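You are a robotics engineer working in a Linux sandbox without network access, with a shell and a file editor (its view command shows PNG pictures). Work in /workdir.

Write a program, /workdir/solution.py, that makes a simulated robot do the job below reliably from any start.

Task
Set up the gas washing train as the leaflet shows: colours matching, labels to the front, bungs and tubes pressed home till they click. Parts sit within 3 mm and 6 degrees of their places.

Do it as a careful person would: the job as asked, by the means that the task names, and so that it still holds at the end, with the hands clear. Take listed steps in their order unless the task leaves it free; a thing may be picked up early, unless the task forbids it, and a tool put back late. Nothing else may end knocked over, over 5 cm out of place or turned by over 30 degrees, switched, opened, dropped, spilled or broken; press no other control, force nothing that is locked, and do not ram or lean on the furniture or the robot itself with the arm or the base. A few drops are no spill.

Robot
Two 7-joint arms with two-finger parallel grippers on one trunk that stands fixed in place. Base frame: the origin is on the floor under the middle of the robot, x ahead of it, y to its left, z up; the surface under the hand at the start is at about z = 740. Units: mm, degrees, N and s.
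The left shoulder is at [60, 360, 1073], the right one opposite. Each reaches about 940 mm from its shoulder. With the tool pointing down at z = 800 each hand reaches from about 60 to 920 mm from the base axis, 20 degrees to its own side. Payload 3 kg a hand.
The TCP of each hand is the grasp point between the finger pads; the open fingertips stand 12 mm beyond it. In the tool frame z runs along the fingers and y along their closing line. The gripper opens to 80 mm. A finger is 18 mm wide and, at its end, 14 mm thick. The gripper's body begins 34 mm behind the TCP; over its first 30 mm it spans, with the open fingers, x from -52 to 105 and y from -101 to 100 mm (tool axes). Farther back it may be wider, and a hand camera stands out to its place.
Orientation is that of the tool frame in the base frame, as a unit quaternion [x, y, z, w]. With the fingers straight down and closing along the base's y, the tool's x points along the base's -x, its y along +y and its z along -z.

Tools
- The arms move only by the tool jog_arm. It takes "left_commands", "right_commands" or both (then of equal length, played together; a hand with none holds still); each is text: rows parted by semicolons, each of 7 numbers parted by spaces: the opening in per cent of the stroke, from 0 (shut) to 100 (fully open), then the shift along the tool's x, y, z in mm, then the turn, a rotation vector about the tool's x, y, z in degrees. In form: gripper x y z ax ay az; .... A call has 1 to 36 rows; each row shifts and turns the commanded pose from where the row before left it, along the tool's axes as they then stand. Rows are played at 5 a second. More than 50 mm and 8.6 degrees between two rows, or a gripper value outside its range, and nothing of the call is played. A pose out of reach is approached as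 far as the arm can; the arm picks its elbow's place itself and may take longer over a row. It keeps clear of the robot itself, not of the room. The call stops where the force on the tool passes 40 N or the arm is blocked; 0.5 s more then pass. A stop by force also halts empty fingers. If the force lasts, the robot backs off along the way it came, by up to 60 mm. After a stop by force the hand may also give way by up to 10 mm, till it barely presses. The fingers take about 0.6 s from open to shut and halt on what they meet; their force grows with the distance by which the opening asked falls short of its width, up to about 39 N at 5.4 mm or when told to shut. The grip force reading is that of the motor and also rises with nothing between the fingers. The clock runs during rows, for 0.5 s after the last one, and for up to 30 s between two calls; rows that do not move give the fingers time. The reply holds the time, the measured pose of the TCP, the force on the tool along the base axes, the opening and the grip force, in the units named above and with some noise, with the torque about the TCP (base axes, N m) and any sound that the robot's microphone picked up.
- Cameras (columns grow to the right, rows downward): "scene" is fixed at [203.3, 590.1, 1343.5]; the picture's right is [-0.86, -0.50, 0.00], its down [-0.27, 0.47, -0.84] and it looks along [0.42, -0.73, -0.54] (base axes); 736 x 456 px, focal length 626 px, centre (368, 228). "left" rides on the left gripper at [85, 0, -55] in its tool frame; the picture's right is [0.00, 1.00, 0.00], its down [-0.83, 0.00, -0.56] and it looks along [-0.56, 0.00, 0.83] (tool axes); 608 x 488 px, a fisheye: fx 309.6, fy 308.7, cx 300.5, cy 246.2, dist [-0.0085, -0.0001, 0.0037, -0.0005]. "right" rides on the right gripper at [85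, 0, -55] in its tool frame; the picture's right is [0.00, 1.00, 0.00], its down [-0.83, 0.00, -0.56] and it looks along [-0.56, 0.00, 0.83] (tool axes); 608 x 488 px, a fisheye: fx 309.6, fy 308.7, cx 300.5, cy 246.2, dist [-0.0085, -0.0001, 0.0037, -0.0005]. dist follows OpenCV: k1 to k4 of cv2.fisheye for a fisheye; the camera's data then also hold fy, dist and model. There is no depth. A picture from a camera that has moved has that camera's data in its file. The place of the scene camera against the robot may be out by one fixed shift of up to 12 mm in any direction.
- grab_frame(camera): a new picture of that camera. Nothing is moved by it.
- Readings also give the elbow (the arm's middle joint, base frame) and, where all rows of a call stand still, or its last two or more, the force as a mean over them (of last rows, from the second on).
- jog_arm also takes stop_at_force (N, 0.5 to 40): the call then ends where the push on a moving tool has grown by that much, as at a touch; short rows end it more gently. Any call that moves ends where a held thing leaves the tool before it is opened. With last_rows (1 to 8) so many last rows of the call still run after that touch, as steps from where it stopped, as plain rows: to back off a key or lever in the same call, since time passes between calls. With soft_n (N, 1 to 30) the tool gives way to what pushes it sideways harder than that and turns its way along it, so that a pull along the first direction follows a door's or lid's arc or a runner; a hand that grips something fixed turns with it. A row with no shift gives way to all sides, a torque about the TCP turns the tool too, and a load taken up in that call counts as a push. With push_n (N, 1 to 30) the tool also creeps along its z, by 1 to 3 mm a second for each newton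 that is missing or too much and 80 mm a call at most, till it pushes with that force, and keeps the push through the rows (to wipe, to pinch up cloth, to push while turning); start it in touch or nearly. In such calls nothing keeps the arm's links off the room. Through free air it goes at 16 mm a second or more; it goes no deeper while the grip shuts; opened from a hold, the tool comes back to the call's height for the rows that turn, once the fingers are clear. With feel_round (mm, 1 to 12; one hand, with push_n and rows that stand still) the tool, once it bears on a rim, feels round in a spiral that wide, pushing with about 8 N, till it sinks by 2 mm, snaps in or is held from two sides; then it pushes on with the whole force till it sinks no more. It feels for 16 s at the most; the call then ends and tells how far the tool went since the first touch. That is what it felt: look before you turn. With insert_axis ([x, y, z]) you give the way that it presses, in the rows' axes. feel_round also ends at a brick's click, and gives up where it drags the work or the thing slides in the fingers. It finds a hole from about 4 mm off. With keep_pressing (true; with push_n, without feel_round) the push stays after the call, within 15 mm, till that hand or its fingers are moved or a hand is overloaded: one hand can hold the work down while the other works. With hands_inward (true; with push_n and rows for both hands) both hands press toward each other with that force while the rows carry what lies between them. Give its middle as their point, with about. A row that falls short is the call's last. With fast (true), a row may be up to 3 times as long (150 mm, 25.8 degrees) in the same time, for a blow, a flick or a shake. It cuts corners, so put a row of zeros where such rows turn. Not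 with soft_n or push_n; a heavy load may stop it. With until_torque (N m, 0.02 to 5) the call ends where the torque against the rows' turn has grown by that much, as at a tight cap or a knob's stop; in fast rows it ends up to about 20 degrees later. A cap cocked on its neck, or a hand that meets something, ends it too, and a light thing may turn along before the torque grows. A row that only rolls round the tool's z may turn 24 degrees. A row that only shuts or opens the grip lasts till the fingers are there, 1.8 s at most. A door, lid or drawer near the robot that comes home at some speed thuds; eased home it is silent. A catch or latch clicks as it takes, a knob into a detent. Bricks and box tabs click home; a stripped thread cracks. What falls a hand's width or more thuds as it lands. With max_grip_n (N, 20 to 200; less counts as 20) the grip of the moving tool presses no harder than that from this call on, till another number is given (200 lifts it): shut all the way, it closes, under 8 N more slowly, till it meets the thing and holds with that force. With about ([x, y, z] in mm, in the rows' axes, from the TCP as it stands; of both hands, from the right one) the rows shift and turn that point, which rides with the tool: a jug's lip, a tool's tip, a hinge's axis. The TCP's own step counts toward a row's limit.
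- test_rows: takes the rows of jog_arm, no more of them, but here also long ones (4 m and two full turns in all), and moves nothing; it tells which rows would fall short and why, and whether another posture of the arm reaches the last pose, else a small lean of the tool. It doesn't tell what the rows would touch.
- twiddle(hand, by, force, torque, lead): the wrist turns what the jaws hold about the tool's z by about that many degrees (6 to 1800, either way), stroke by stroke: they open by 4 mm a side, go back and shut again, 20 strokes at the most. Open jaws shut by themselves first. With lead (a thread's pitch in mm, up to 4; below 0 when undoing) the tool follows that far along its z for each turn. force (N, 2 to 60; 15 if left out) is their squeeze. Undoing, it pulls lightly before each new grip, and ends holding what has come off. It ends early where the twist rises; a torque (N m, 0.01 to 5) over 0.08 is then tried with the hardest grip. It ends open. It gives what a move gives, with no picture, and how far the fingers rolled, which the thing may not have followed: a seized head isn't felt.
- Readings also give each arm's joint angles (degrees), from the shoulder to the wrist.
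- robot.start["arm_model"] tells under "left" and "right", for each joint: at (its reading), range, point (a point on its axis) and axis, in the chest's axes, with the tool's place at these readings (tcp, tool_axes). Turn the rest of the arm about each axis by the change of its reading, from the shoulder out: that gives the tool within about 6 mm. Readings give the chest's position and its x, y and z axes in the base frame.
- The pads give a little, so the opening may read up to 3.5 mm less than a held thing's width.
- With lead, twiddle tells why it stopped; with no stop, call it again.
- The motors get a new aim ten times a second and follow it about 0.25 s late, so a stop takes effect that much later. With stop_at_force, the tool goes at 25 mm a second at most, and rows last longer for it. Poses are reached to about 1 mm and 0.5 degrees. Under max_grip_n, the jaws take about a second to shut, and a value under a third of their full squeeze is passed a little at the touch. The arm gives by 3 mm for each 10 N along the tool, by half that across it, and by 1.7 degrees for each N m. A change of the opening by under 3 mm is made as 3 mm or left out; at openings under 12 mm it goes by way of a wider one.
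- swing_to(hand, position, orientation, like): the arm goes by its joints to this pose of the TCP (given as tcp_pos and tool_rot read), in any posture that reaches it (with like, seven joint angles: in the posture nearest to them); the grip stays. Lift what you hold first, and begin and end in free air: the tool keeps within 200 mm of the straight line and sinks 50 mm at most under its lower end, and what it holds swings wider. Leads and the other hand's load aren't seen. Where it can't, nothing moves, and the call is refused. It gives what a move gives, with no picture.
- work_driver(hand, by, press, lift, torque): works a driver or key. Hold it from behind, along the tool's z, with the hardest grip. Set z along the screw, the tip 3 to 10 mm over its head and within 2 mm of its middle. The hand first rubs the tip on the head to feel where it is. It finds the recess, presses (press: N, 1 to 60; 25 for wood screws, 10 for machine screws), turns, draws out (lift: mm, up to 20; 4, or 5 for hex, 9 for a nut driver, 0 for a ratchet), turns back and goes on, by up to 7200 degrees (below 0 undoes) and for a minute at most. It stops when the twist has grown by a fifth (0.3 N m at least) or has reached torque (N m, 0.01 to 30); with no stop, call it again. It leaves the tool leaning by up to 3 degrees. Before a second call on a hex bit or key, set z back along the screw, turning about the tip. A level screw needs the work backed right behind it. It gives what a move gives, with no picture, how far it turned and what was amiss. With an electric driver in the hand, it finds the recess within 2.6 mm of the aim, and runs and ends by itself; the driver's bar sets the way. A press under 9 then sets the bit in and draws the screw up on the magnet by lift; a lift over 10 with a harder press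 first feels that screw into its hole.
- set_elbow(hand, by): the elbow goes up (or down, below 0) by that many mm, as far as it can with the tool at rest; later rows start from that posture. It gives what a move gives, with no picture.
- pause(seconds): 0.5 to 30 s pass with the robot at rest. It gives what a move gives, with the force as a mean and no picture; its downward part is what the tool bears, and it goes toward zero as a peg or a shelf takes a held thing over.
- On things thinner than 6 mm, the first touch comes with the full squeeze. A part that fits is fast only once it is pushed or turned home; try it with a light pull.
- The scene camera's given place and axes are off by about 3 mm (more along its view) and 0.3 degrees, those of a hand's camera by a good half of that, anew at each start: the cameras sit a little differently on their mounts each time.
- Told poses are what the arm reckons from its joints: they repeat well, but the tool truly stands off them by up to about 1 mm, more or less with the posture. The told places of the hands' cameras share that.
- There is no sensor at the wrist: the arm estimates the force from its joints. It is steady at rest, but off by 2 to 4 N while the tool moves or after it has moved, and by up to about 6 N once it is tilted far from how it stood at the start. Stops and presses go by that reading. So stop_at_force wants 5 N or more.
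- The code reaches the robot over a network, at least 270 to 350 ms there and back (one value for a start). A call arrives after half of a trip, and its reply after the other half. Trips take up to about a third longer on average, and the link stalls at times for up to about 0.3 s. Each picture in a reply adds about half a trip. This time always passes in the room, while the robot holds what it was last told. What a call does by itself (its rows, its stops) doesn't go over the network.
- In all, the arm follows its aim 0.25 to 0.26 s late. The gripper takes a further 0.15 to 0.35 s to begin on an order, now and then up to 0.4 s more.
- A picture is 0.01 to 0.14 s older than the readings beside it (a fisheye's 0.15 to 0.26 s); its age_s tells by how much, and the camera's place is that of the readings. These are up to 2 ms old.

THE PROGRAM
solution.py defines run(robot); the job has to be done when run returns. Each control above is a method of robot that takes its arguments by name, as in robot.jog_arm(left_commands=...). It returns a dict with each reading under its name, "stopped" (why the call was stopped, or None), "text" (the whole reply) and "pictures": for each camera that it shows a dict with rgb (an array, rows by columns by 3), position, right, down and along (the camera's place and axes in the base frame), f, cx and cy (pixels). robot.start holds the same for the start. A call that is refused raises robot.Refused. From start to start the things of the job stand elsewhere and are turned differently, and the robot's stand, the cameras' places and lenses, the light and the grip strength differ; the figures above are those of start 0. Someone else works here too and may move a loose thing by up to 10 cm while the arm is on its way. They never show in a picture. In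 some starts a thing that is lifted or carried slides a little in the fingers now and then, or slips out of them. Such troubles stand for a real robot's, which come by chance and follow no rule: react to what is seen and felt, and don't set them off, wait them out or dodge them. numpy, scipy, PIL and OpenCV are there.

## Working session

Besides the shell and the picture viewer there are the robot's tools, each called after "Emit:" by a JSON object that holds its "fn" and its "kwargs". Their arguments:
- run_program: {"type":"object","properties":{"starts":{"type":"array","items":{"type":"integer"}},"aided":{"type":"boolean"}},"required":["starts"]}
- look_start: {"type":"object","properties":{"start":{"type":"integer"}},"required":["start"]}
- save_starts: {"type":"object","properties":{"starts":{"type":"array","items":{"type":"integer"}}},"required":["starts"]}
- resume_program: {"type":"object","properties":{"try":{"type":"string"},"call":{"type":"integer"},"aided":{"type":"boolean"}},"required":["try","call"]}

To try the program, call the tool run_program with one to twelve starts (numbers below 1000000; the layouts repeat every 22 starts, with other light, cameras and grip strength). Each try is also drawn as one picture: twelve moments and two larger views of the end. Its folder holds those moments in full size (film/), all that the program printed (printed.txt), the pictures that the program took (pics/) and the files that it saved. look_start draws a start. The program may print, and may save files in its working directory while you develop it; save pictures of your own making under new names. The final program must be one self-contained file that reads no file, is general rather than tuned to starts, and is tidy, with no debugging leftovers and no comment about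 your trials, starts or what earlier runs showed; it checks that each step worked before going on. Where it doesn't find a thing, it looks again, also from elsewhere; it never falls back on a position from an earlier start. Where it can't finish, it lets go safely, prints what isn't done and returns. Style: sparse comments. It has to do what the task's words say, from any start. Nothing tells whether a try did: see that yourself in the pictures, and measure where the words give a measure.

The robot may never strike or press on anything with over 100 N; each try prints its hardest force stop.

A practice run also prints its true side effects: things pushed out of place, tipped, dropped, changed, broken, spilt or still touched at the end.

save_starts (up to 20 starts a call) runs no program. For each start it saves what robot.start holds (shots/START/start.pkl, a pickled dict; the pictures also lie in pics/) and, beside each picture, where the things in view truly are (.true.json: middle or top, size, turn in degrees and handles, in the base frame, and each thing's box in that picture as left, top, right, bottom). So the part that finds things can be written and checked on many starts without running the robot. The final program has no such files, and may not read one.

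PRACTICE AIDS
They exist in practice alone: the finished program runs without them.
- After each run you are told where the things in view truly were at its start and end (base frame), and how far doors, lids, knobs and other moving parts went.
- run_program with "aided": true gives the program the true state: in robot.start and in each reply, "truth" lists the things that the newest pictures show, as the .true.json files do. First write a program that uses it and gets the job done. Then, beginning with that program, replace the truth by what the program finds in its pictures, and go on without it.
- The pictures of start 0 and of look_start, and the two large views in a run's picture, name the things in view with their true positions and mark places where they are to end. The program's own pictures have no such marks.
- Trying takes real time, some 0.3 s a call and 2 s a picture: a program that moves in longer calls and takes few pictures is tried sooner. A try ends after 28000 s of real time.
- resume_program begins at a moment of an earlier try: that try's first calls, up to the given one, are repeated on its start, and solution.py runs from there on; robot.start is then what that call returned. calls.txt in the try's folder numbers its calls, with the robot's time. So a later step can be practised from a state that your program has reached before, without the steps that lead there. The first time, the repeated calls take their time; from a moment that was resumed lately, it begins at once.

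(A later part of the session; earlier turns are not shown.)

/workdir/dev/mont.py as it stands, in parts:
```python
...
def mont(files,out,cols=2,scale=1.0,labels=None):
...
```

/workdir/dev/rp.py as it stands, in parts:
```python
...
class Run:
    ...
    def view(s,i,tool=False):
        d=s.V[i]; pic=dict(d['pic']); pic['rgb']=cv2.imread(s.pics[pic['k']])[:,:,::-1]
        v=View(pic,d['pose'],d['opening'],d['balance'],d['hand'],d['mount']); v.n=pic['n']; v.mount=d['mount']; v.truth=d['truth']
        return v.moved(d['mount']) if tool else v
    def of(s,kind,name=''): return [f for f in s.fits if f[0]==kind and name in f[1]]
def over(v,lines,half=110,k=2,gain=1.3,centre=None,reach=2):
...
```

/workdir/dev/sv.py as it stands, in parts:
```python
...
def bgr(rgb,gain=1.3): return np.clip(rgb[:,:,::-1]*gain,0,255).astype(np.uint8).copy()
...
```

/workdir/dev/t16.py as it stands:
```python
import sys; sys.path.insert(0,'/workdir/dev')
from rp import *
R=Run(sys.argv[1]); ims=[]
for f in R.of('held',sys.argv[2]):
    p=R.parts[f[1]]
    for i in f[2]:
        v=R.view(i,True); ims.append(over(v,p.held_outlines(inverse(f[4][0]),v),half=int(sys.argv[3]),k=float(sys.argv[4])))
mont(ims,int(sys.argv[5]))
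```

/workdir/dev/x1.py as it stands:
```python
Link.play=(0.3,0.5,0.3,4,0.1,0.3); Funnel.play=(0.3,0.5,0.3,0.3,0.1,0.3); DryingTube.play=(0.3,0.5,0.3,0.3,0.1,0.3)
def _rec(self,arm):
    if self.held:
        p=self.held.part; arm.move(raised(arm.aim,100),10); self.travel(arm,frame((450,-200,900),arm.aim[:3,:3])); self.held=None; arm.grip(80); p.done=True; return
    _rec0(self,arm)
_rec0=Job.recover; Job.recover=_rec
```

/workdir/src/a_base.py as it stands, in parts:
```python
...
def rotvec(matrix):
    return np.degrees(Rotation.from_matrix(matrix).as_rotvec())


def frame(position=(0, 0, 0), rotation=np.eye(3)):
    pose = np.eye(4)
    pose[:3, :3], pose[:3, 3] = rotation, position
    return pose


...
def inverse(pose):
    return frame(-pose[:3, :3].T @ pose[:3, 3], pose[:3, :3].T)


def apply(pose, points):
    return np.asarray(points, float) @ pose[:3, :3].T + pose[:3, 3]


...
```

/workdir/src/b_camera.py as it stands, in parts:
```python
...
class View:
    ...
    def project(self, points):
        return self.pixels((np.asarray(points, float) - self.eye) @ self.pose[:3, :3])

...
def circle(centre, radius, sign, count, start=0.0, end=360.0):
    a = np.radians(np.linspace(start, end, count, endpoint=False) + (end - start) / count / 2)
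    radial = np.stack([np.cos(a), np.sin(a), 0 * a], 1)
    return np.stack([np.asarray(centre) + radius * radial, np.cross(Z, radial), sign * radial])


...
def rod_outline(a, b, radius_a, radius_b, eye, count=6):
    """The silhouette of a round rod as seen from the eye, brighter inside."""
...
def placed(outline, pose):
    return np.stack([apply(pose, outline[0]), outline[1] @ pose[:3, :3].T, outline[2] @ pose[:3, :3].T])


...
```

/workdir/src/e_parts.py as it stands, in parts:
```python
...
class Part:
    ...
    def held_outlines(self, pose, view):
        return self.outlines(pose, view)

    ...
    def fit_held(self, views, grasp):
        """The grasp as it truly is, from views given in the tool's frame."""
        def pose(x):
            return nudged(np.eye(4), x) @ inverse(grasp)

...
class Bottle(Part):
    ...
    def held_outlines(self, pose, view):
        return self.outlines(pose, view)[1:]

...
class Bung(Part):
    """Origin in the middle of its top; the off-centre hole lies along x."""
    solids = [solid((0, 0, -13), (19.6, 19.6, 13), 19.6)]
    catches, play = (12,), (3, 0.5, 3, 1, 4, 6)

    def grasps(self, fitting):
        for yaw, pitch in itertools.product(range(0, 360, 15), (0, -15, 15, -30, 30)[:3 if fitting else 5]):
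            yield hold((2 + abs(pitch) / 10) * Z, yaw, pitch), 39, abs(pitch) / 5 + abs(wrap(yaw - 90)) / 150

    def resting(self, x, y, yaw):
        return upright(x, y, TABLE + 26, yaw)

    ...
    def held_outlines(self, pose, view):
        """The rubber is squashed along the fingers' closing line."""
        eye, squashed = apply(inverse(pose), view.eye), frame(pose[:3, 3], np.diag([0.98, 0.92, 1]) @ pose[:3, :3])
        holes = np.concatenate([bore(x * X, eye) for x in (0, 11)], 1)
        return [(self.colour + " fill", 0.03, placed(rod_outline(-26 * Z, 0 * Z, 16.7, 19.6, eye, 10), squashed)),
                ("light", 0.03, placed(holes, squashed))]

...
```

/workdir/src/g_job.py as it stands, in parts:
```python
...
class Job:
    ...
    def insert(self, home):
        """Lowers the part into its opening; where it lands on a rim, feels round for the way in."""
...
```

```bash
cd /workdir && cat dev/mont.py dev/sv.py; sed -i 's/mont(ims,int(sys.argv\[5\]))/mont(ims,cols=int(sys.argv[5]))/' dev/t16.py; export OMP_NUM_THREADS=1 OPENBLAS_NUM_THREADS=1;  python3 dev/t16.py 017 bung 80 2 3
```

```text
import sys,cv2,numpy as np
def mont(files,out,cols=2,scale=1.0,labels=None):
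    ims=[cv2.imread(f) if isinstance(f,str) else f for f in files]
    ims=[cv2.resize(i,None,fx=scale,fy=scale,interpolation=cv2.INTER_CUBIC if scale>1 else cv2.INTER_AREA) for i in ims]
    h=max(i.shape[0] for i in ims); w=max(i.shape[1] for i in ims)
    rows=(len(ims)+cols-1)//cols
    M=np.zeros((rows*h,cols*w,3),np.uint8)
    for k,i in enumerate(ims):
        r,c=divmod(k,cols); M[r*h:r*h+i.shape[0],c*w:c*w+i.shape[1]]=i
        if labels: cv2.putText(M,str(labels[k]),(c*w+4,r*h+18),0,0.6,(0,255,255),2)
    cv2.imwrite(out,M)
if __name__=='__main__':
    mont(sys.argv[4:],sys.argv[1],int(sys.argv[2]),float(sys.argv[3]),[f.split('/')[-1] for f in sys.argv[4:]])
import pickle, glob, sys, json
sys.path.insert(0,'/workdir'); sys.path.insert(0,'/workdir/dev')
import numpy as np, cv2
from mont import mont
def survey(layout):
    f=glob.glob(f'/workdir/runs/01[01]_start{22+layout}/survey.pkl')[0]
    return pickle.load(open(f,'rb'))
import os
def src(*names):
    import glob
    g={}
    for f in sorted(glob.glob('/workdir/src/*.py')):
        exec(compile(open(f).read(),f,'exec'),g)
    return g
G=src(); globals().update({k:v for k,v in G.items() if not k.startswith('__')})
def views(layout):
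    st,out,truth=survey(layout)
    for f in glob.glob(f'/workdir/shots/{layout}/pics/*.true.json'):
        for t in json.load(open(f))['things']: truth.setdefault(t['name'],t)
    res=[]
    for h in HANDS:
        pics=[o for o in out if o[0]==h]
        cf=f'/workdir/dev/cache/m{layout}{h}.npy'
        if not os.path.exists(cf): np.save(cf,calibrate_mount([o[1] for o in pics[:3]],pics[0][3]))
        m=np.load(cf)
        p0=frame(st[h+'_tcp_pos'],Rotation.from_quat(st[h+'_tool_rot']).as_matrix())
        tm=inverse(p0)@told_pose(st['pictures'][h])
        bal=white_balance([o[1] for o in pics[:2]])
        res+=[View(o[1],told_pose(o[1])@inverse(tm)@m,o[3],bal,h) for o in pics]
    return res,truth
def bgr(rgb,gain=1.3): return np.clip(rgb[:,:,::-1]*gain,0,255).astype(np.uint8).copy()
def draw(v,lines,centre=None,half=70,k=4,gain=1.3):
    pts=np.concatenate([l[2][0] for l in lines]); px=v.project(pts)
    c=(px.min(0)+px.max(0))/2 if centre is None else centre
    M=np.array([[k,0,half*k-k*c[0]],[0,k,half*k-k*c[1]]],float)
    im=cv2.warpAffine(bgr(v.rgb,gain),M,(2*half*k,2*half*k),flags=cv2.INTER_CUBIC)
    for p in px: cv2.circle(im,tuple(((p-c+half)*k*16).astype(int)),20,(255,0,255),-1,cv2.LINE_AA,4)
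    return imTraceback (most recent call last):
  File "/workdir/dev/t16.py", line 8, in <module>
    mont(ims,cols=int(sys.argv[5]))
    ~~~~^^^^^^^^^^^^^^^^^^^^^^^^^^^
TypeError: mont() missing 1 required positional argument: 'out'
```

```bash
cd /workdir && sed -i 's|def mont(files,out,|def mont(files,out="/workdir/view/m.png",|' dev/mont.py; export OMP_NUM_THREADS=1 OPENBLAS_NUM_THREADS=1;  python3 dev/t16.py 017 bung 80 2 3 && echo ok
```

```text
ok
```

View /workdir/view/m.png

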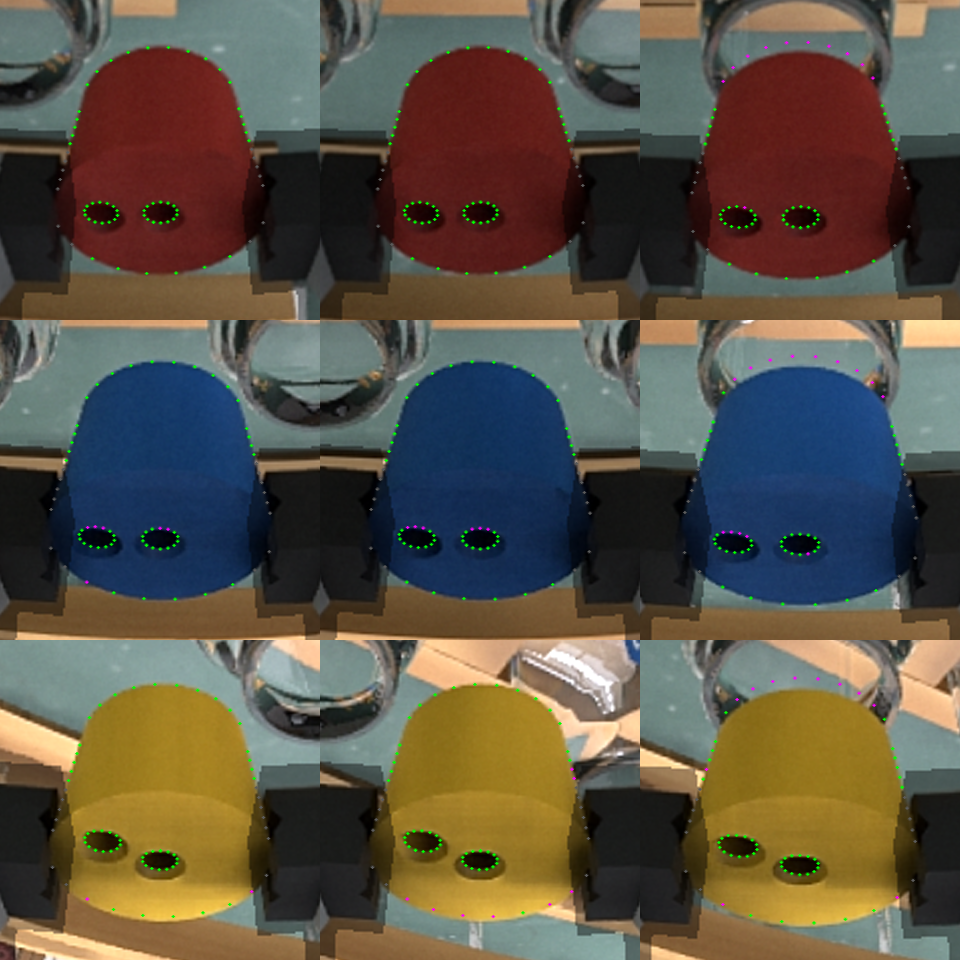

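```bash
cd /workdir && python3 - <<'E'
p='src/e_parts.py'; s=open(p).read()
s=s.replace('''        eye, squashed = apply(inverse(pose), view.eye), frame(pose[:3, 3], np.diag([0.98, 0.92, 1]) @ pose[:3, :3])
''','''        squash = max(37.3 - view.opening, 0) / 39
        eye, squashed = apply(inverse(pose), view.eye), frame(pose[:3, 3], np.diag(1 - squash * np.array([0.25, 1, 0])) @ pose[:3, :3])
''')
s=s.replace("catches, play = (12,), (3, 0.5, 3, 1, 4, 6)","catches, play = (12,), (1.5, 0.5, 3, 1, 4, 6)")
open(p,'w').write(s)
E
cat > dev/t16.py <<'E'
import sys; sys.path.insert(0,'/workdir/dev')
from rp import *
np.set_printoptions(precision=1,suppress=True)
R=Run(sys.argv[1]); ims=[]
for f in R.of('held',sys.argv[2]):
    p=R.parts[f[1]]; vs=[R.view(i,True) for i in f[2]]
    if len(vs)==2: g0=f[3]
    g,sh=p.fit_held(vs,g0); d=inverse(g)@g0
    print(f[1],len(vs),vs[0].opening,np.r_[d[:3,3],rotvec(d[:3,:3])],'tip',apply(inverse(g),p.tip)-apply(inverse(g0),p.tip),round(sh,2))
    for v in vs: ims.append(over(v,p.held_outlines(inverse(g),v),half=int(sys.argv[3]),k=float(sys.argv[4])))
mont(ims,cols=int(sys.argv[5]))
E
export OMP_NUM_THREADS=1 OPENBLAS_NUM_THREADS=1;  python3 dev/t16.py 017 bung 80 2 3; python3 dev/t16.py 016 bung 80 2 3
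```

```text
red bung 2 34.2 [-0.5  0.3  0.6  0.3 -0.9 -1. ] tip [-0.5  0.3  0.6] 1.0
red bung 1 35.8 [ 0.2  0.4 -0.1 -0.1 -0.3 -0.4] tip [ 0.2  0.4 -0.1] 0.8
blue bung 2 34.1 [ 0.2  0.3 -0.8 -0.1 -1.1  0.7] tip [ 0.2  0.3 -0.7] 0.94
blue bung 1 35.8 [ 0.4  0.1 -1.1 -0.1 -0.3  1.9] tip [ 0.4  0.1 -1.1] 0.75
yellow bung 2 34.3 [-1.7 -0.   0.8 -1.   0.7 -1.6] tip [-1.7 -0.   0.8] 0.91
yellow bung 1 36.1 [ 0.1 -0.  -0.3 -0.8  0.7 -2.2] tip [ 0.1  0.  -0.3] 0.8
red bung 2 34.3 [-0.6 -0.3 -0.1  0.6 -1.8 -5.6] tip [-0.6 -0.3 -0.1] 0.91
red bung 1 34.3 [-0.7 -0.3 -0.2  0.5 -1.2 -4.2] tip [-0.7 -0.3 -0.2] 0.91
blue bung 2 34.2 [ 0.4 -1.1  0.3 -0.8 -1.5 -4.8] tip [ 0.5 -1.   0.3] 0.89
blue bung 1 34.9 [ 1.7 -1.2 -0.8 -0.5 -0.1 -2.2] tip [ 1.8 -1.2 -0.8] 0.68
yellow bung 2 34.2 [-1.2  0.4  0.5 -0.4  0.5 -4.7] tip [-1.2  0.4  0.5] 0.94
yellow bung 1 34.2 [-0.5  0.5  0.  -0.2 -0.5 -4.6] tip [-0.6  0.5  0. ] 0.94
```

```bash
cd /workdir && ./build dev/hook.py dev/x1.py
```

```text
1605 solution.py
```

Emit:
{"fn": "run_program", "kwargs": {"starts": [21], "aided": true}}

```text
start 21: the program ran to its end; ended at 833 s after 430 calls; force stops 0; side effects: none; picture: runs/018_start21/film.png
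truly, at the start (base frame, mm): generator bottle middle [561.0, 53.0, 782.0], turned 127.0 degrees; wash bottle middle [723.0, 353.0, 782.0], turned 10.0 degrees; trap bottle middle [577.0, 379.0, 782.0], turned 169.0 degrees; red bung middle [708.0, 280.0, 753.0], turned -79.0 degrees; blue bung middle [787.0, -226.0, 753.0], turned 25.0 degrees; yellow bung middle [620.0, -138.0, 753.0], turned 173.0 degrees; blue link tube middle [794.0, 142.0, 805.0], turned -90.0 degrees; yellow link tube middle [794.0, -27.0, 805.0], turned -90.0 degrees; thistle funnel middle [777.0, -315.0, 749.0], turned -61.0 degrees; drying tube middle [794.0, 222.0, 848.0], turned -90.0 degrees; tubing rack middle [794.0, 77.0, 783.0], turned -90.0 degrees; sodium ball middle [649.0, 500.0, 763.0], turned -90.0 degrees
truly, at the end (base frame, mm): generator bottle middle [635.0, 151.0, 788.0], turned -90.0 degrees; wash bottle middle [636.0, 60.0, 788.0], turned -90.0 degrees; trap bottle middle [635.0, -30.0, 788.0], turned -90.0 degrees; red bung middle [635.0, 151.0, 831.0], turned -88.0 degrees; blue bung middle [636.0, 60.0, 831.0], turned -88.0 degrees; yellow bung middle [635.0, -30.0, 831.0], turned -88.0 degrees; blue link tube middle [724.0, 159.0, 748.0], turned 5.0 degrees; yellow link tube middle [635.0, 9.0, 823.0], turned -91.0 degrees; thistle funnel middle [470.0, -169.0, 750.0], turned 158.0 degrees; drying tube middle [635.0, -41.0, 866.0], turned -120.0 degrees; sodium ball middle [649.0, 500.0, 763.0], turned -90.0 degrees; chloride ball middle [649.0, 560.0, 772.0], turned -90.0 degrees
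the yellow bottle isn't where it was: looking again.
The blue link tube didn't click.
no clear way: looking again.
```

```bash
cd /workdir && grep "^#" runs/018_start21/log.txt | cut -c1-170 | awk '/MOVE red bung/,0'; awk '/MOVE blue link/,/MOVE yellow link/' runs/018_start21/log.txt | grep -v "pic\|^#" | cut -c1-130
```

```text
#180 === MOVE red bung left fit 1.47 tool [706.5 279.9 768.0 y-170.1 l180.0] to [635.7 149.8 846.0 y-179.8 l180.0] cpu50
#184 refit red bung 2 [706.2 279.4 766.0 y-80.5 l0.0] 0.93 1.00 T[708, 280, 753] y-79 l0
#188 refit red bung 3 [706.3 279.7 766.0 y-79.9 l0.0] 0.80 0.98 T[708, 280, 753] y-79 l0
#195 held red bung 2 [-1.0, 0.1, -0.2, 0.0, -1.0, -0.3] tip [-1.0, 0.1, -0.2] 0.95
#195 home red bung [634.4 151.0 844.0 y-89.8 l0.0] vs tray [0.3, 1.2]
#197 held red bung 1 [0.5, -0.1, -0.6, 0.1, 1.1, 1.5] tip [0.6, -0.2, -0.6] 0.72
#199 lower 1.59 True
#209 press True ['snap']
#211 === MOVE blue bung right fit 1.47 tool [787.5 -227.0 768.0 y-63.8 l180.0] to [634.5 60.5 846.0 y-179.8 l180.0] cpu53
#217 refit blue bung 2 [787.7 -226.9 766.0 y23.7 l0.0] 0.94 1.00 T[787, -226, 753] y25 l0
#221 refit blue bung 3 [787.8 -226.8 766.0 y23.6 l0.0] 0.91 1.00 T[787, -226, 753] y25 l0
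#228 held blue bung 2 [-0.1, -0.8, 0.3, -0.5, -1.1, -0.1] tip [-0.1, -0.8, 0.3] 0.98
#228 home blue bung [636.3 59.6 844.0 y-89.8 l0.0] vs tray [1.9, -0.3]
#230 held blue bung 1 [0.1, -0.1, -0.2, -0.1, 0.6, 1.0] tip [0.1, -0.1, -0.2] 0.83
#233 lower 1.76 False
#243 press True ['snap']
#245 === MOVE yellow bung left fit 1.69 tool [620.1 -138.8 768.0 y51.7 l180.0] to [634.5 -29.6 846.0 y150.2 l180.0] cpu56
#254 refit yellow bung 2 [620.3 -138.0 766.0 y169.9 l0.0] 0.78 0.98 T[620, -138, 753] y173 l0
#258 refit yellow bung 3 [620.1 -138.3 766.0 y172.5 l0.0] 0.74 0.98 T[620, -138, 753] y173 l0
#265 held yellow bung 2 [-0.2, -0.0, 0.8, 0.2, -0.0, -0.5] tip [-0.2, -0.1, 0.8] 0.91
#265 home yellow bung [633.9 -29.7 844.0 y-89.8 l0.0] vs tray [-0.8, 0.5]
#267 held yellow bung 1 [0.4, -0.0, -0.4, -0.4, -0.5, 1.9] tip [0.4, -0.0, -0.4] 0.76
#269 lower 0.80 True
#281 press True ['snap']
#283 === MOVE blue link tube right fit 2.61 tool [792.5 141.1 857.7 y-81.3 l146.8] to [634.4 99.3 875.7 y-81.0 l146.8] cpu60
#289 refit blue link tube 2 [794.9 141.4 856.0 y-89.7 l0.0] 0.49 0.72 T[794, 142, 805] y-90 l0
#293 refit blue link tube 3 [795.0 141.6 856.0 y-89.9 l0.0] 0.49 0.93 T[794, 142, 805] y-90 l0
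#300 held blue link tube 2 [-0.3, 0.8, 0.0, 2.4, -0.0, 0.7] tip [-1.0, -2.1, 2.2] 0.82
#300 home blue link tube [637.0 99.5 874.0 y-90.3 l0.0] vs tray [2.8, 0.1]
#302 held blue link tube 1 [-0.0, 0.1, -0.1, 0.5, -0.0, -0.0] tip [-0.0, -0.7, 0.4] 0.77
#304 lower 77.03 True
#305 feel ['the right tool went since the first touch: [-0.6, -5.1, -6.7]']
#306 lower 68.63 True
#307 feel ['the right tool went since the first touch: [-1.6, -5.4, -78.1]']
#323 press False []
#325 === MOVE yellow link tube right fit 0.27 tool [793.6 -27.7 857.9 y-89.6 l160.0] to [635.3 9.7 875.9 y-92.9 l160.0] cpu64
#329 refit yellow link tube 2 [794.9 -27.5 856.0 y-89.7 l0.0] 0.63 0.74 T[794, -27, 805] y-90 l0
#333 refit yellow link tube 3 [794.9 -27.6 856.0 y-89.8 l0.0] 0.59 0.86 T[794, -27, 805] y-90 l0
#340 held yellow link tube 2 [-0.2, -0.7, 0.9, -0.6, -0.0, 0.6] tip [-0.6, 0.8, 0.5] 0.77
#340 home yellow link tube [636.2 8.5 874.0 y-91.0 l0.0] vs tray [1.6, -0.9]
#342 held yellow link tube 1 [-0.0, 0.1, -0.0, -0.0, -0.0, -0.1] tip [0.0, 0.1, -0.1] 0.76
#345 lower 0.72 False
#357 press True ['snap']
#359 === MOVE thistle funnel right fit 3.64 tool [572.1 -328.6 757.0 y-179.6 l138.3] to [635.5 148.6 906.0 y-134.8 l137.0] cpu67
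#363 refit thistle funnel 2 [509.6 -329.1 749.5 y1.0 l87.1] 0.53 0.92 T[509, -329, 749] y108 l85
#363 === MOVE thistle funnel right aside 9.38 tool [571.4 -328.0 754.6 y1.0 l177.1] to [591.6 -290.0 756.9 y0.0 l175.0] cpu71
#367 refit thistle funnel 2 [510.0 -329.3 749.2 y0.4 l87.0] 0.57 0.75 T[509, -329, 749] y108 l85
#371 refit thistle funnel 3 [509.9 -329.4 749.1 y0.5 l86.9] 0.50 0.89 T[509, -329, 749] y108 l85
#376 lower -2.97 True
#378 === MOVE thistle funnel right fit 3.72 tool [591.6 -290.0 756.9 y180.0 l138.0] to [635.5 148.6 906.0 y-134.8 l137.0] cpu74
#382 refit thistle funnel 2 [530.6 -289.9 749.5 y-0.6 l83.1] 0.54 0.70 T[530, -290, 749] y108 l85
#386 refit thistle funnel 3 [530.5 -290.0 749.5 y1.1 l83.9] 0.55 0.69 T[530, -290, 749] y108 l85
#391 !!! TROUBLE no clear way
#394 === MOVE drying tube left fit 0.00 tool [793.4 221.6 885.0 y-89.9 l180.0] to [634.8 -42.4 903.0 y-119.8 l180.0] cpu80
#402 refit drying tube 2 [793.1 222.0 826.0 y-89.9 l0.0] 0.67 0.92 T[794, 222, 848] y-90 l0
#406 refit drying tube 3 [793.0 222.1 826.0 y-89.9 l0.0] 0.68 0.83 T[794, 222, 848] y-90 l0
#413 held drying tube 2 [0.0, -0.2, 0.0, 0.0, 0.0, 0.0] tip [0.0, -0.3, 0.0] 0.19
#413 home drying tube [634.5 -41.8 844.0 y-89.8 l0.0] vs tray [-0.3, -0.7]
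#415 held drying tube 1 [0.0, 2.1, 0.0, -0.0, 0.0, -0.0] tip [0.0, 2.1, 0.0] 0.29
#418 lower 1.70 True
#427 press True ['snap']
284 t535.0 jog l  p[439.6, 350.1, 1100.7] w45.4 F[0.4, -0.4, -0.7] q[19, -32, -15, 145, -9, 67, 9]  
285 t536.5 swi l  p[439.7, 349.8, 1100.7] w45.4 F[1.4, 0.3, -0.5] q[4, -31, -2, 145, -1, 66, 3]  
286 t542.2 jog r  p[744.1, 132.2, 926.4] w80.0 F[1.4, 0.0, 0.7] q[31, 51, 7, 74, -20, 22, -46]  
288 t544.9 jog r  p[801.2, 136.2, 928.4] w80.0 F[0.5, 0.0, -0.5] q[29, 65, 9, 49, -17, 34, -53]  
290 t548.1 jog r  p[801.2, 136.1, 928.3] w28.3 F[0.4, -0.1, -0.4] q[29, 65, 9, 49, -17, 34, -53]  
291 t549.4 jog r  p[782.3, 135.2, 928.6] w28.3 F[-0.1, -1.2, -0.6] q[30, 59, 8, 59, -18, 30, -49]  
292 t551.3 jog r  p[781.8, 134.3, 879.3] w28.3 F[0.8, 0.3, -1.4] q[30, 64, 7, 58, -19, 26, -48]  
294 t554.6 jog r stop=9 p[793.8, 141.2, 857.4] w28.3 F[0.9, -1.5, -0.8] q[31, 72, 8, 46, -18, 30, -50]  
295 t556.5 jog r  p[794.0, 141.1, 857.8] w10.8 F[1.1, -1.6, -0.6] q[31, 72, 8, 46, -18, 30, -50]  
296 t561.1 jog r stop=14 p[793.4, 141.7, 950.8] w10.8 F[0.3, 0.3, -1.1] q[30, 62, 9, 51, -18, 35, -51]  
297 t563.1 jog r  p[671.3, 99.8, 971.6] w10.8 F[2.2, -1.3, -3.2] q[31, 33, 6, 99, -23, 16, -40]  
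299 t566.0 jog r  p[595.7, 98.9, 970.6] w10.8 F[1.1, -1.6, -0.3] q[37, 24, 2, 113, -29, 12, -30]  
301 t568.8 jog r  p[636.2, 99.0, 967.9] w10.8 F[0.8, -0.9, 0.6] q[32, 29, 7, 105, -24, 17, -37]  
303 t570.9 jog r  p[635.9, 99.4, 959.8] w10.8 F[0.0, -0.5, -0.3] q[33, 30, 5, 105, -22, 16, -38]  
304 t573.3 jog r stop=7 p[636.3, 98.0, 952.7] w10.8 F[1.7, 0.0, 0.0] q[33, 30, 5, 105, -22, 16, -38] stopped in row 8 (right hand)
305 t584.6 jog r push=10 feel=4 p[635.6, 93.7, 945.7] w10.9 F[0.7, -2.3, 1.3] q[31, 31, 7, 106, -23, 15, -41] stopped in row 5 (ri
306 t586.2 jog r stop=7 p[636.0, 94.1, 944.3] w10.9 F[-0.6, -1.3, 0.0] q[31, 31, 7, 106, -23, 14, -41] stopped in row 3 (right han
307 t595.4 jog r push=10 feel=4 p[634.4, 89.1, 864.7] w10.9 F[-0.3, -1.4, -1.2] q[34, 39, 3, 102, -26, 16, -38]  
308 t596.7 jog r  p[634.2, 88.7, 864.0] w10.9 F[-1.1, -1.5, -0.7] q[34, 39, 3, 102, -26, 16, -38]  
309 t598.1 jog r  p[634.0, 88.2, 862.8] w10.9 F[-1.0, -2.2, -0.1] q[34, 39, 2, 102, -26, 16, -38]  
310 t599.3 jog r  p[634.4, 88.2, 862.5] w10.9 F[-0.2, -2.5, 2.0] q[35, 39, 2, 102, -27, 16, -38]  
311 t600.6 jog r  p[634.1, 88.2, 862.2] w10.9 F[-0.8, -1.9, 3.5] q[35, 39, 2, 102, -27, 16, -38]  
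312 t601.8 jog r  p[634.4, 88.3, 861.4] w10.9 F[1.1, -1.2, 4.8] q[35, 39, 2, 102, -27, 16, -38]  
313 t603.1 jog r  p[634.7, 88.5, 860.8] w10.9 F[1.9, -1.5, 5.1] q[35, 39, 2, 102, -27, 16, -38]  
314 t604.4 jog r  p[634.4, 88.8, 859.6] w10.9 F[2.3, -1.3, 6.3] q[35, 39, 2, 102, -27, 16, -38]  
315 t605.7 jog r  p[634.6, 88.8, 858.5] w10.9 F[2.0, -0.9, 5.9] q[35, 40, 2, 102, -27, 16, -38]  
316 t606.9 jog r  p[634.6, 88.5, 857.3] w11.0 F[2.1, -1.2, 6.3] q[35, 40, 2, 102, -27, 15, -38]  
317 t608.2 jog r  p[635.2, 88.3, 856.0] w10.8 F[2.8, -2.1, 6.3] q[35, 40, 2, 102, -27, 16, -38]  
318 t609.5 jog r  p[635.2, 88.4, 854.6] w10.8 F[3.4, -1.8, 5.6] q[35, 40, 2, 102, -27, 15, -38]  
319 t610.7 jog r  p[633.5, 87.6, 850.2] w10.7 F[1.2, -2.0, 3.5] q[35, 40, 2, 102, -27, 15, -38]  
320 t612.0 jog r  p[633.6, 87.9, 849.7] w10.7 F[0.8, -1.8, 4.6] q[35, 40, 2, 102, -27, 15, -38]  
321 t613.2 jog r  p[633.3, 87.9, 847.0] w10.7 F[0.7, -1.1, 2.0] q[35, 41, 2, 102, -27, 14, -37]  
322 t614.5 jog r  p[633.1, 88.1, 846.7] w10.7 F[0.5, -0.5, 3.5] q[35, 41, 2, 102, -27, 14, -37]  
323 t616.8 jog r  p[633.3, 87.6, 865.1] w10.7 F[0.6, -1.2, -1.3] q[34, 39, 3, 102, -27, 16, -38]  
324 t618.5 jog r  p[633.3, 87.5, 864.8] w21.7 F[0.5, -1.1, -1.1] q[34, 39, 3, 102, -27, 16, -38]  
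325 t621.0 jog r  p[624.6, 83.0, 936.7] w21.7 F[0.3, 1.1, -1.5] q[32, 30, 6, 106, -24, 22, -41]  
```

View /workdir/runs/018_start21/film.png

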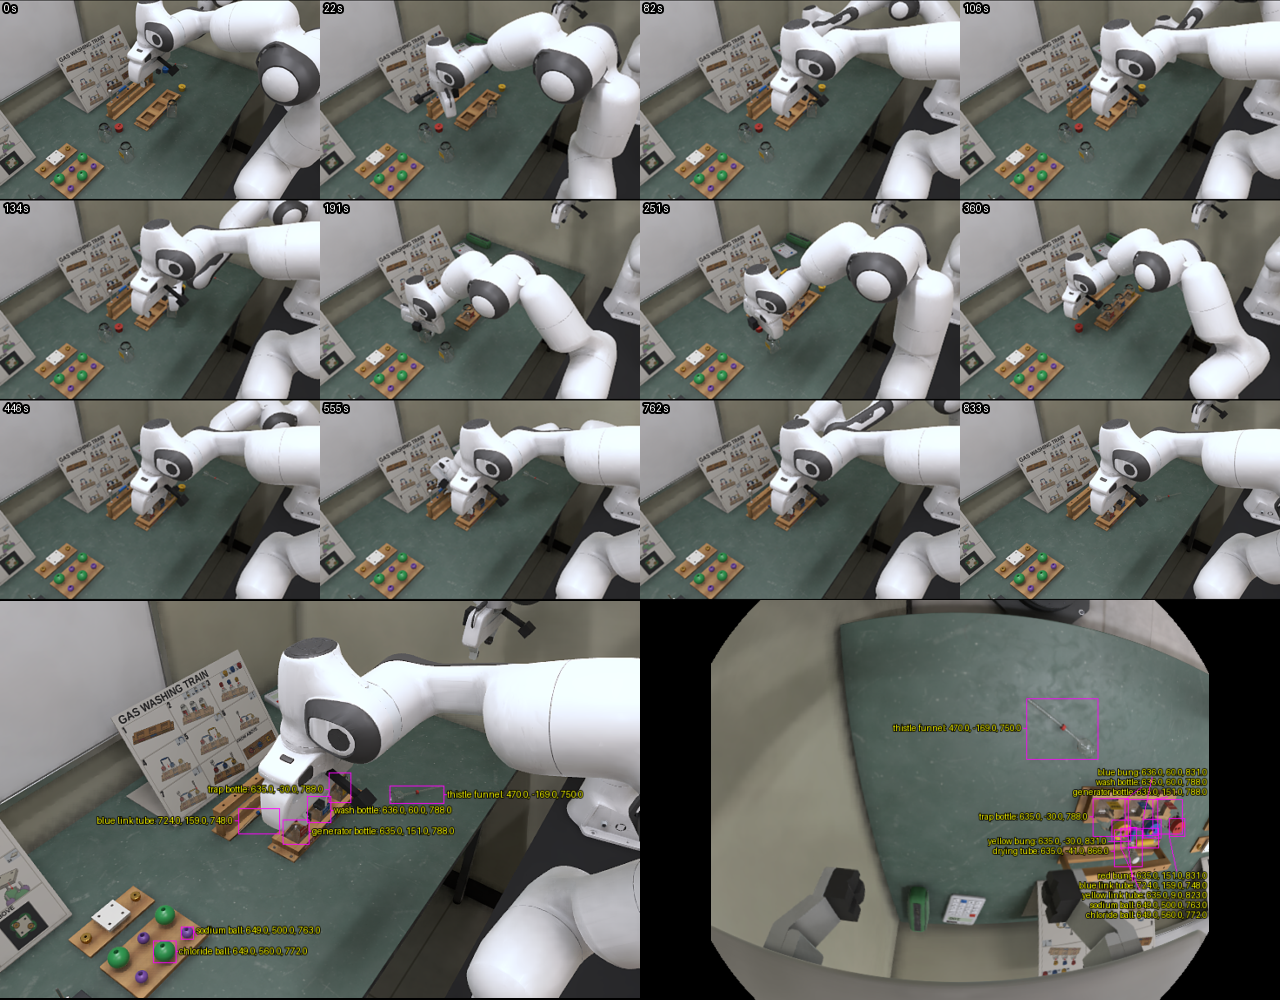

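```bash
cd /workdir && export OMP_NUM_THREADS=1 OPENBLAS_NUM_THREADS=1; cat > dev/t17.py <<'E'
import sys; sys.path.insert(0,'/workdir/dev')
from rp import *
R=Run(sys.argv[1]); ims=[]
for f in R.of('held',sys.argv[2]):
    p=R.parts[f[1]]
    for i in f[2]:
        v=R.view(i,True); ims.append(bgr(v.rgb)[60:400,130:470])
mont(ims,cols=3,scale=1.3)
E
python3 dev/t17.py 018 link && echo ok
```

```text
ok
```

View /workdir/view/m.png

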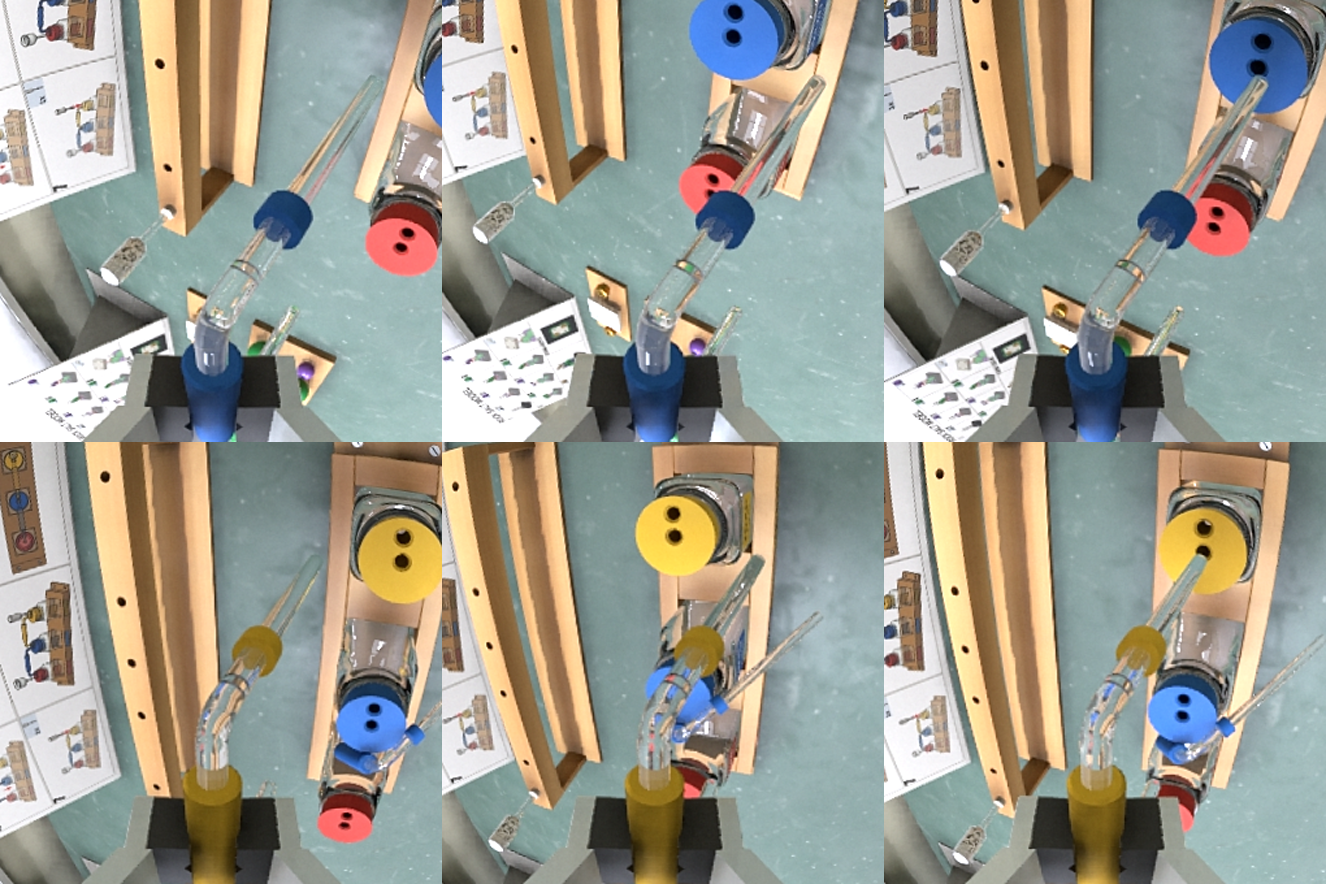

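```bash
cd /workdir && export OMP_NUM_THREADS=1 OPENBLAS_NUM_THREADS=1; cat > dev/t17.py <<'E'
import sys; sys.path.insert(0,'/workdir/dev')
from rp import *
R=Run(sys.argv[1]); ims=[]
for f in R.of('held',sys.argv[2]):
    p=R.parts[f[1]]; T=inverse(f[4][0])
    for i in f[2]:
        v=R.view(i,True); eye=apply(inverse(T),v.eye); tip=np.array(p.tip,float)
        o=placed(rod_outline(tip,tip+78*Z,3,3,eye,6),T)
        px=v.project(o[0]); c=v.project(apply(T,[tip+18*Z]))[0]; k=5; half=40
        im=cv2.warpAffine(bgr(v.rgb,1.2),np.array([[k,0,half*k-k*c[0]],[0,k,half*k-k*c[1]]],float),(int(2*half*k),)*2,flags=cv2.INTER_CUBIC)
        for q in px: cv2.circle(im,tuple(((q-c+half)*k*16).astype(int)),20,(255,0,255),-1,cv2.LINE_AA,4)
        ims.append(im)
mont(ims,cols=3)
E
python3 dev/t17.py 018 link && echo ok
```

```text
ok
```

View /workdir/view/m.png

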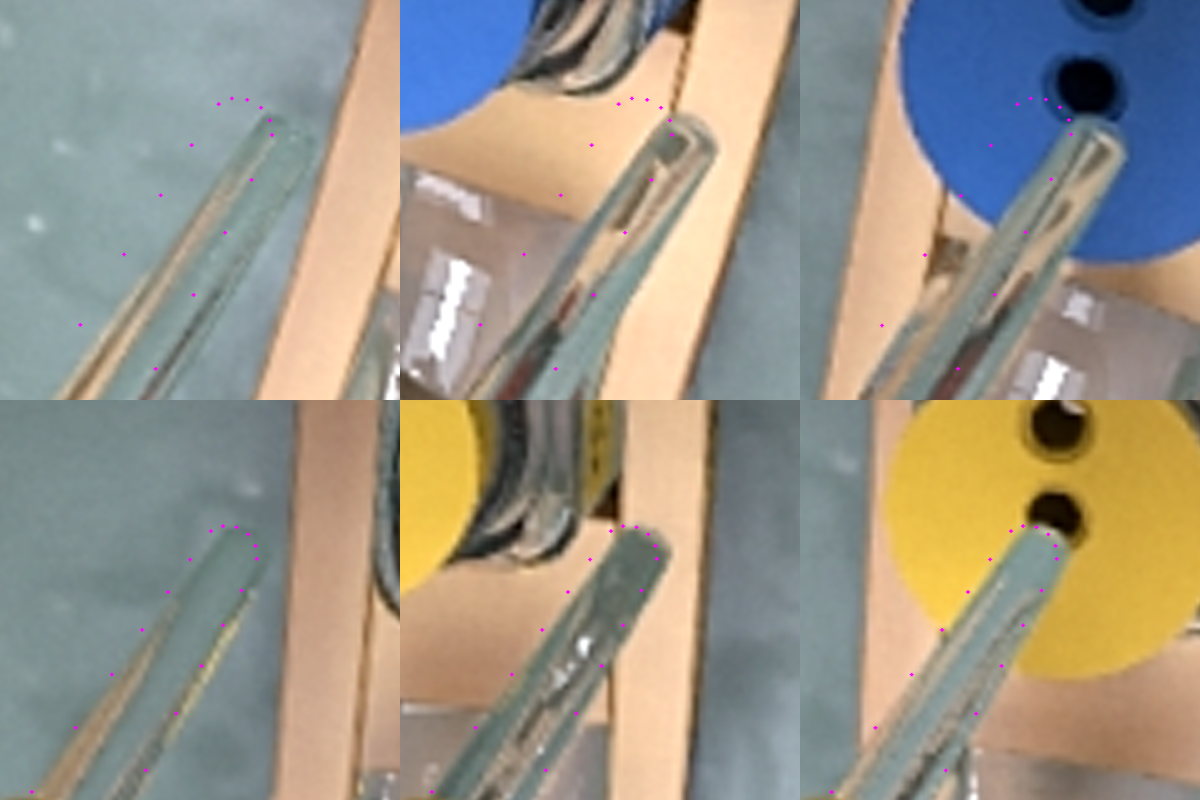

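```bash
cd /workdir && export OMP_NUM_THREADS=1 OPENBLAS_NUM_THREADS=1; cat > dev/t17.py <<'E'
import sys; sys.path.insert(0,'/workdir/dev')
from rp import *
R=Run(sys.argv[1]); ims=[]
for f in R.of('held',sys.argv[2]):
    p=R.parts[f[1]]; T=inverse(f[4][0])
    if len(f[2])==1:
        v=R.view(f[2][0],True); 
        ims.append(over(v,p.held_outlines(T,v),half=110,k=3,centre=(320,300)))
mont(ims,cols=3)
E
python3 dev/t17.py 018 link && echo ok
```

```text
ok
```

View /workdir/view/m.png

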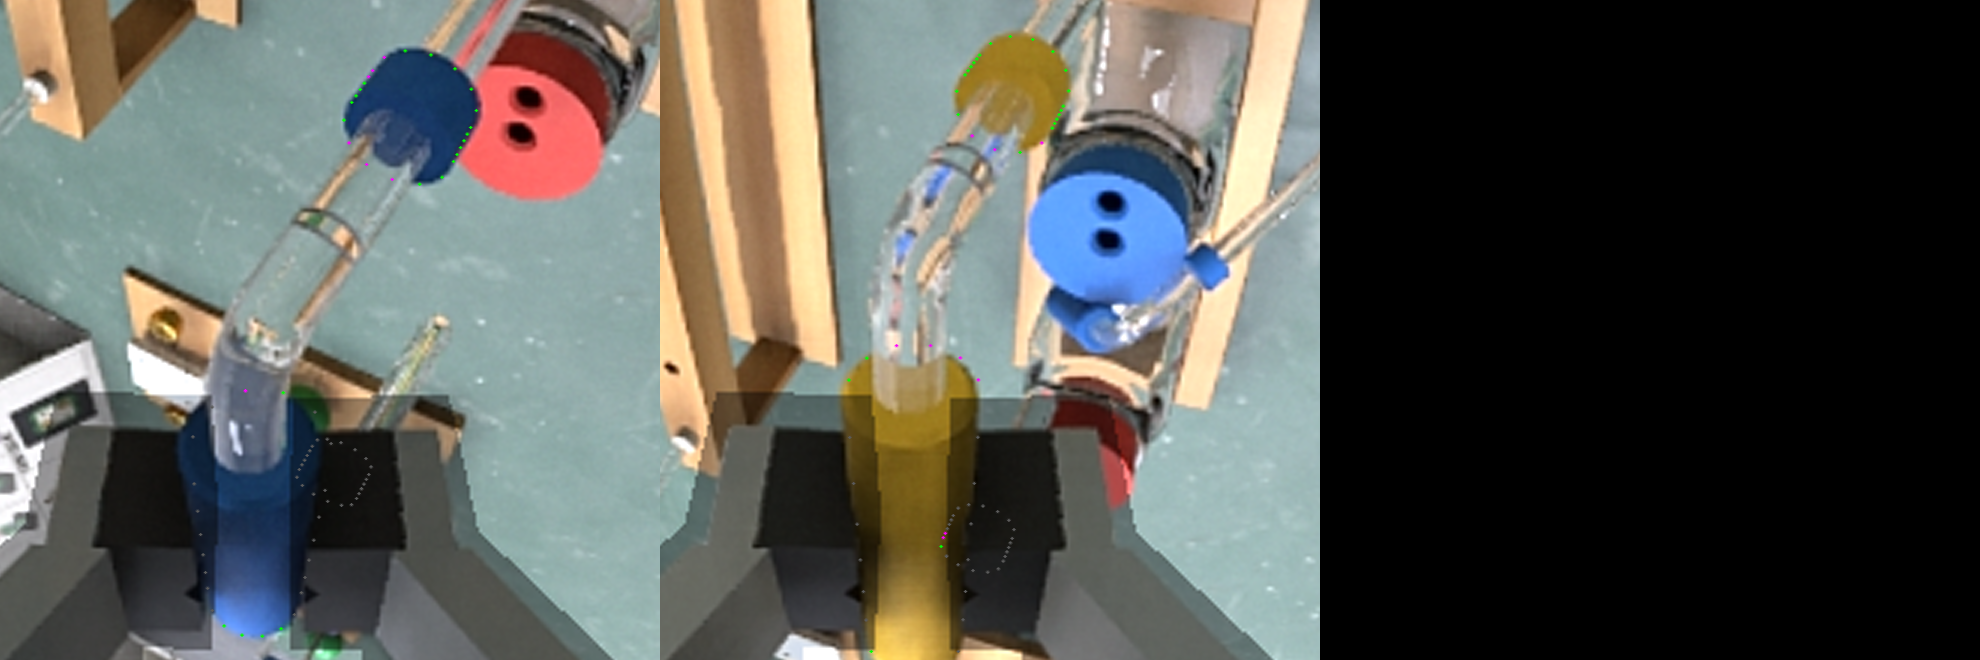

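```bash
cd /workdir && export OMP_NUM_THREADS=1 OPENBLAS_NUM_THREADS=1; cat > dev/t17.py <<'E'
import sys; sys.path.insert(0,'/workdir/dev')
from rp import *
R=Run(sys.argv[1]); ims=[]
for f in R.of('held',sys.argv[2]):
    p=R.parts[f[1]]; T=inverse(f[3])
    for i in f[2][-1:]:
        v=R.view(i,True); eye=apply(inverse(T),v.eye); tip=np.array(p.tip,float)
        o=[('light',0.03,placed(rod_outline(tip,tip+30*Z,3,3,eye,6),T))]
        ims.append(over(v,p.held_outlines(T,v)+o,half=60,k=4))
mont(ims,cols=3)
E
python3 dev/t17.py 018 drying && awk '/MOVE thistle/,/MOVE drying/' runs/018_start21/log.txt | tail -12 | cut -c1-150
```

```text
386 pic right
#386 refit thistle funnel 3 [530.5 -290.0 749.5 y1.1 l83.9] 0.55 0.69 T[530, -290, 749] y108 l85
387 t745.1 jog r stop=9 p[591.9, -289.2, 758.2] w46.6 F[3.9, -3.2, 2.8] q[16, 51, -11, 90, 11, 82, -2]  
388 t747.0 jog r  p[591.8, -289.2, 758.2] w28.8 F[3.8, -3.2, 2.9] q[16, 51, -11, 90, 11, 82, -2]  
389 t749.0 jog r stop=14 p[592.0, -289.1, 788.3] w28.8 F[1.1, -4.2, -0.7] q[16, 47, -11, 91, 11, 84, -1]  
390 t756.7 jog r  p[663.6, 121.3, 1003.0] w28.8 F[1.4, -1.5, 0.2] q[35, 31, 5, 102, 19, 4, -24]  
391 pic right
#391 !!! TROUBLE no clear way
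392 t761.6 jog r  p[663.8, 121.2, 1102.9] w28.8 F[1.4, -3.5, -0.7] q[39, 23, 0, 99, 15, 15, -18]  
393 t765.6 jog r  p[450.4, -199.9, 900.2] w28.8 F[1.0, 0.3, -1.1] q[-8, -5, 32, 155, 128, 20, -143]  
394 t767.7 jog r  p[450.6, -199.5, 900.2] w79.7 F[1.6, 0.3, -1.0] q[-7, -5, 32, 155, 128, 20, -143]  
#394 === MOVE drying tube left fit 0.00 tool [793.4 221.6 885.0 y-89.9 l180.0] to [634.8 -42.4 903.0 y-119.8 l180.0] cpu80
```

```bash
cd /workdir && export OMP_NUM_THREADS=1 OPENBLAS_NUM_THREADS=1; cat > dev/t18.py <<'E'
import sys; sys.path.insert(0,'/workdir/dev')
from rp import *
R=Run('018'); i=[k for k,d in enumerate(R.V) if d['pic']['n']==391][0]
v=R.view(i,True); a=cv2.imread('/workdir/view/m.png')
mont([a[:,:480],cv2.resize(bgr(v.rgb,1.2)[40:360,140:460],(480,480),interpolation=cv2.INTER_CUBIC)],cols=2)
E
python3 dev/t18.py && echo ok
```

```text
ok
```

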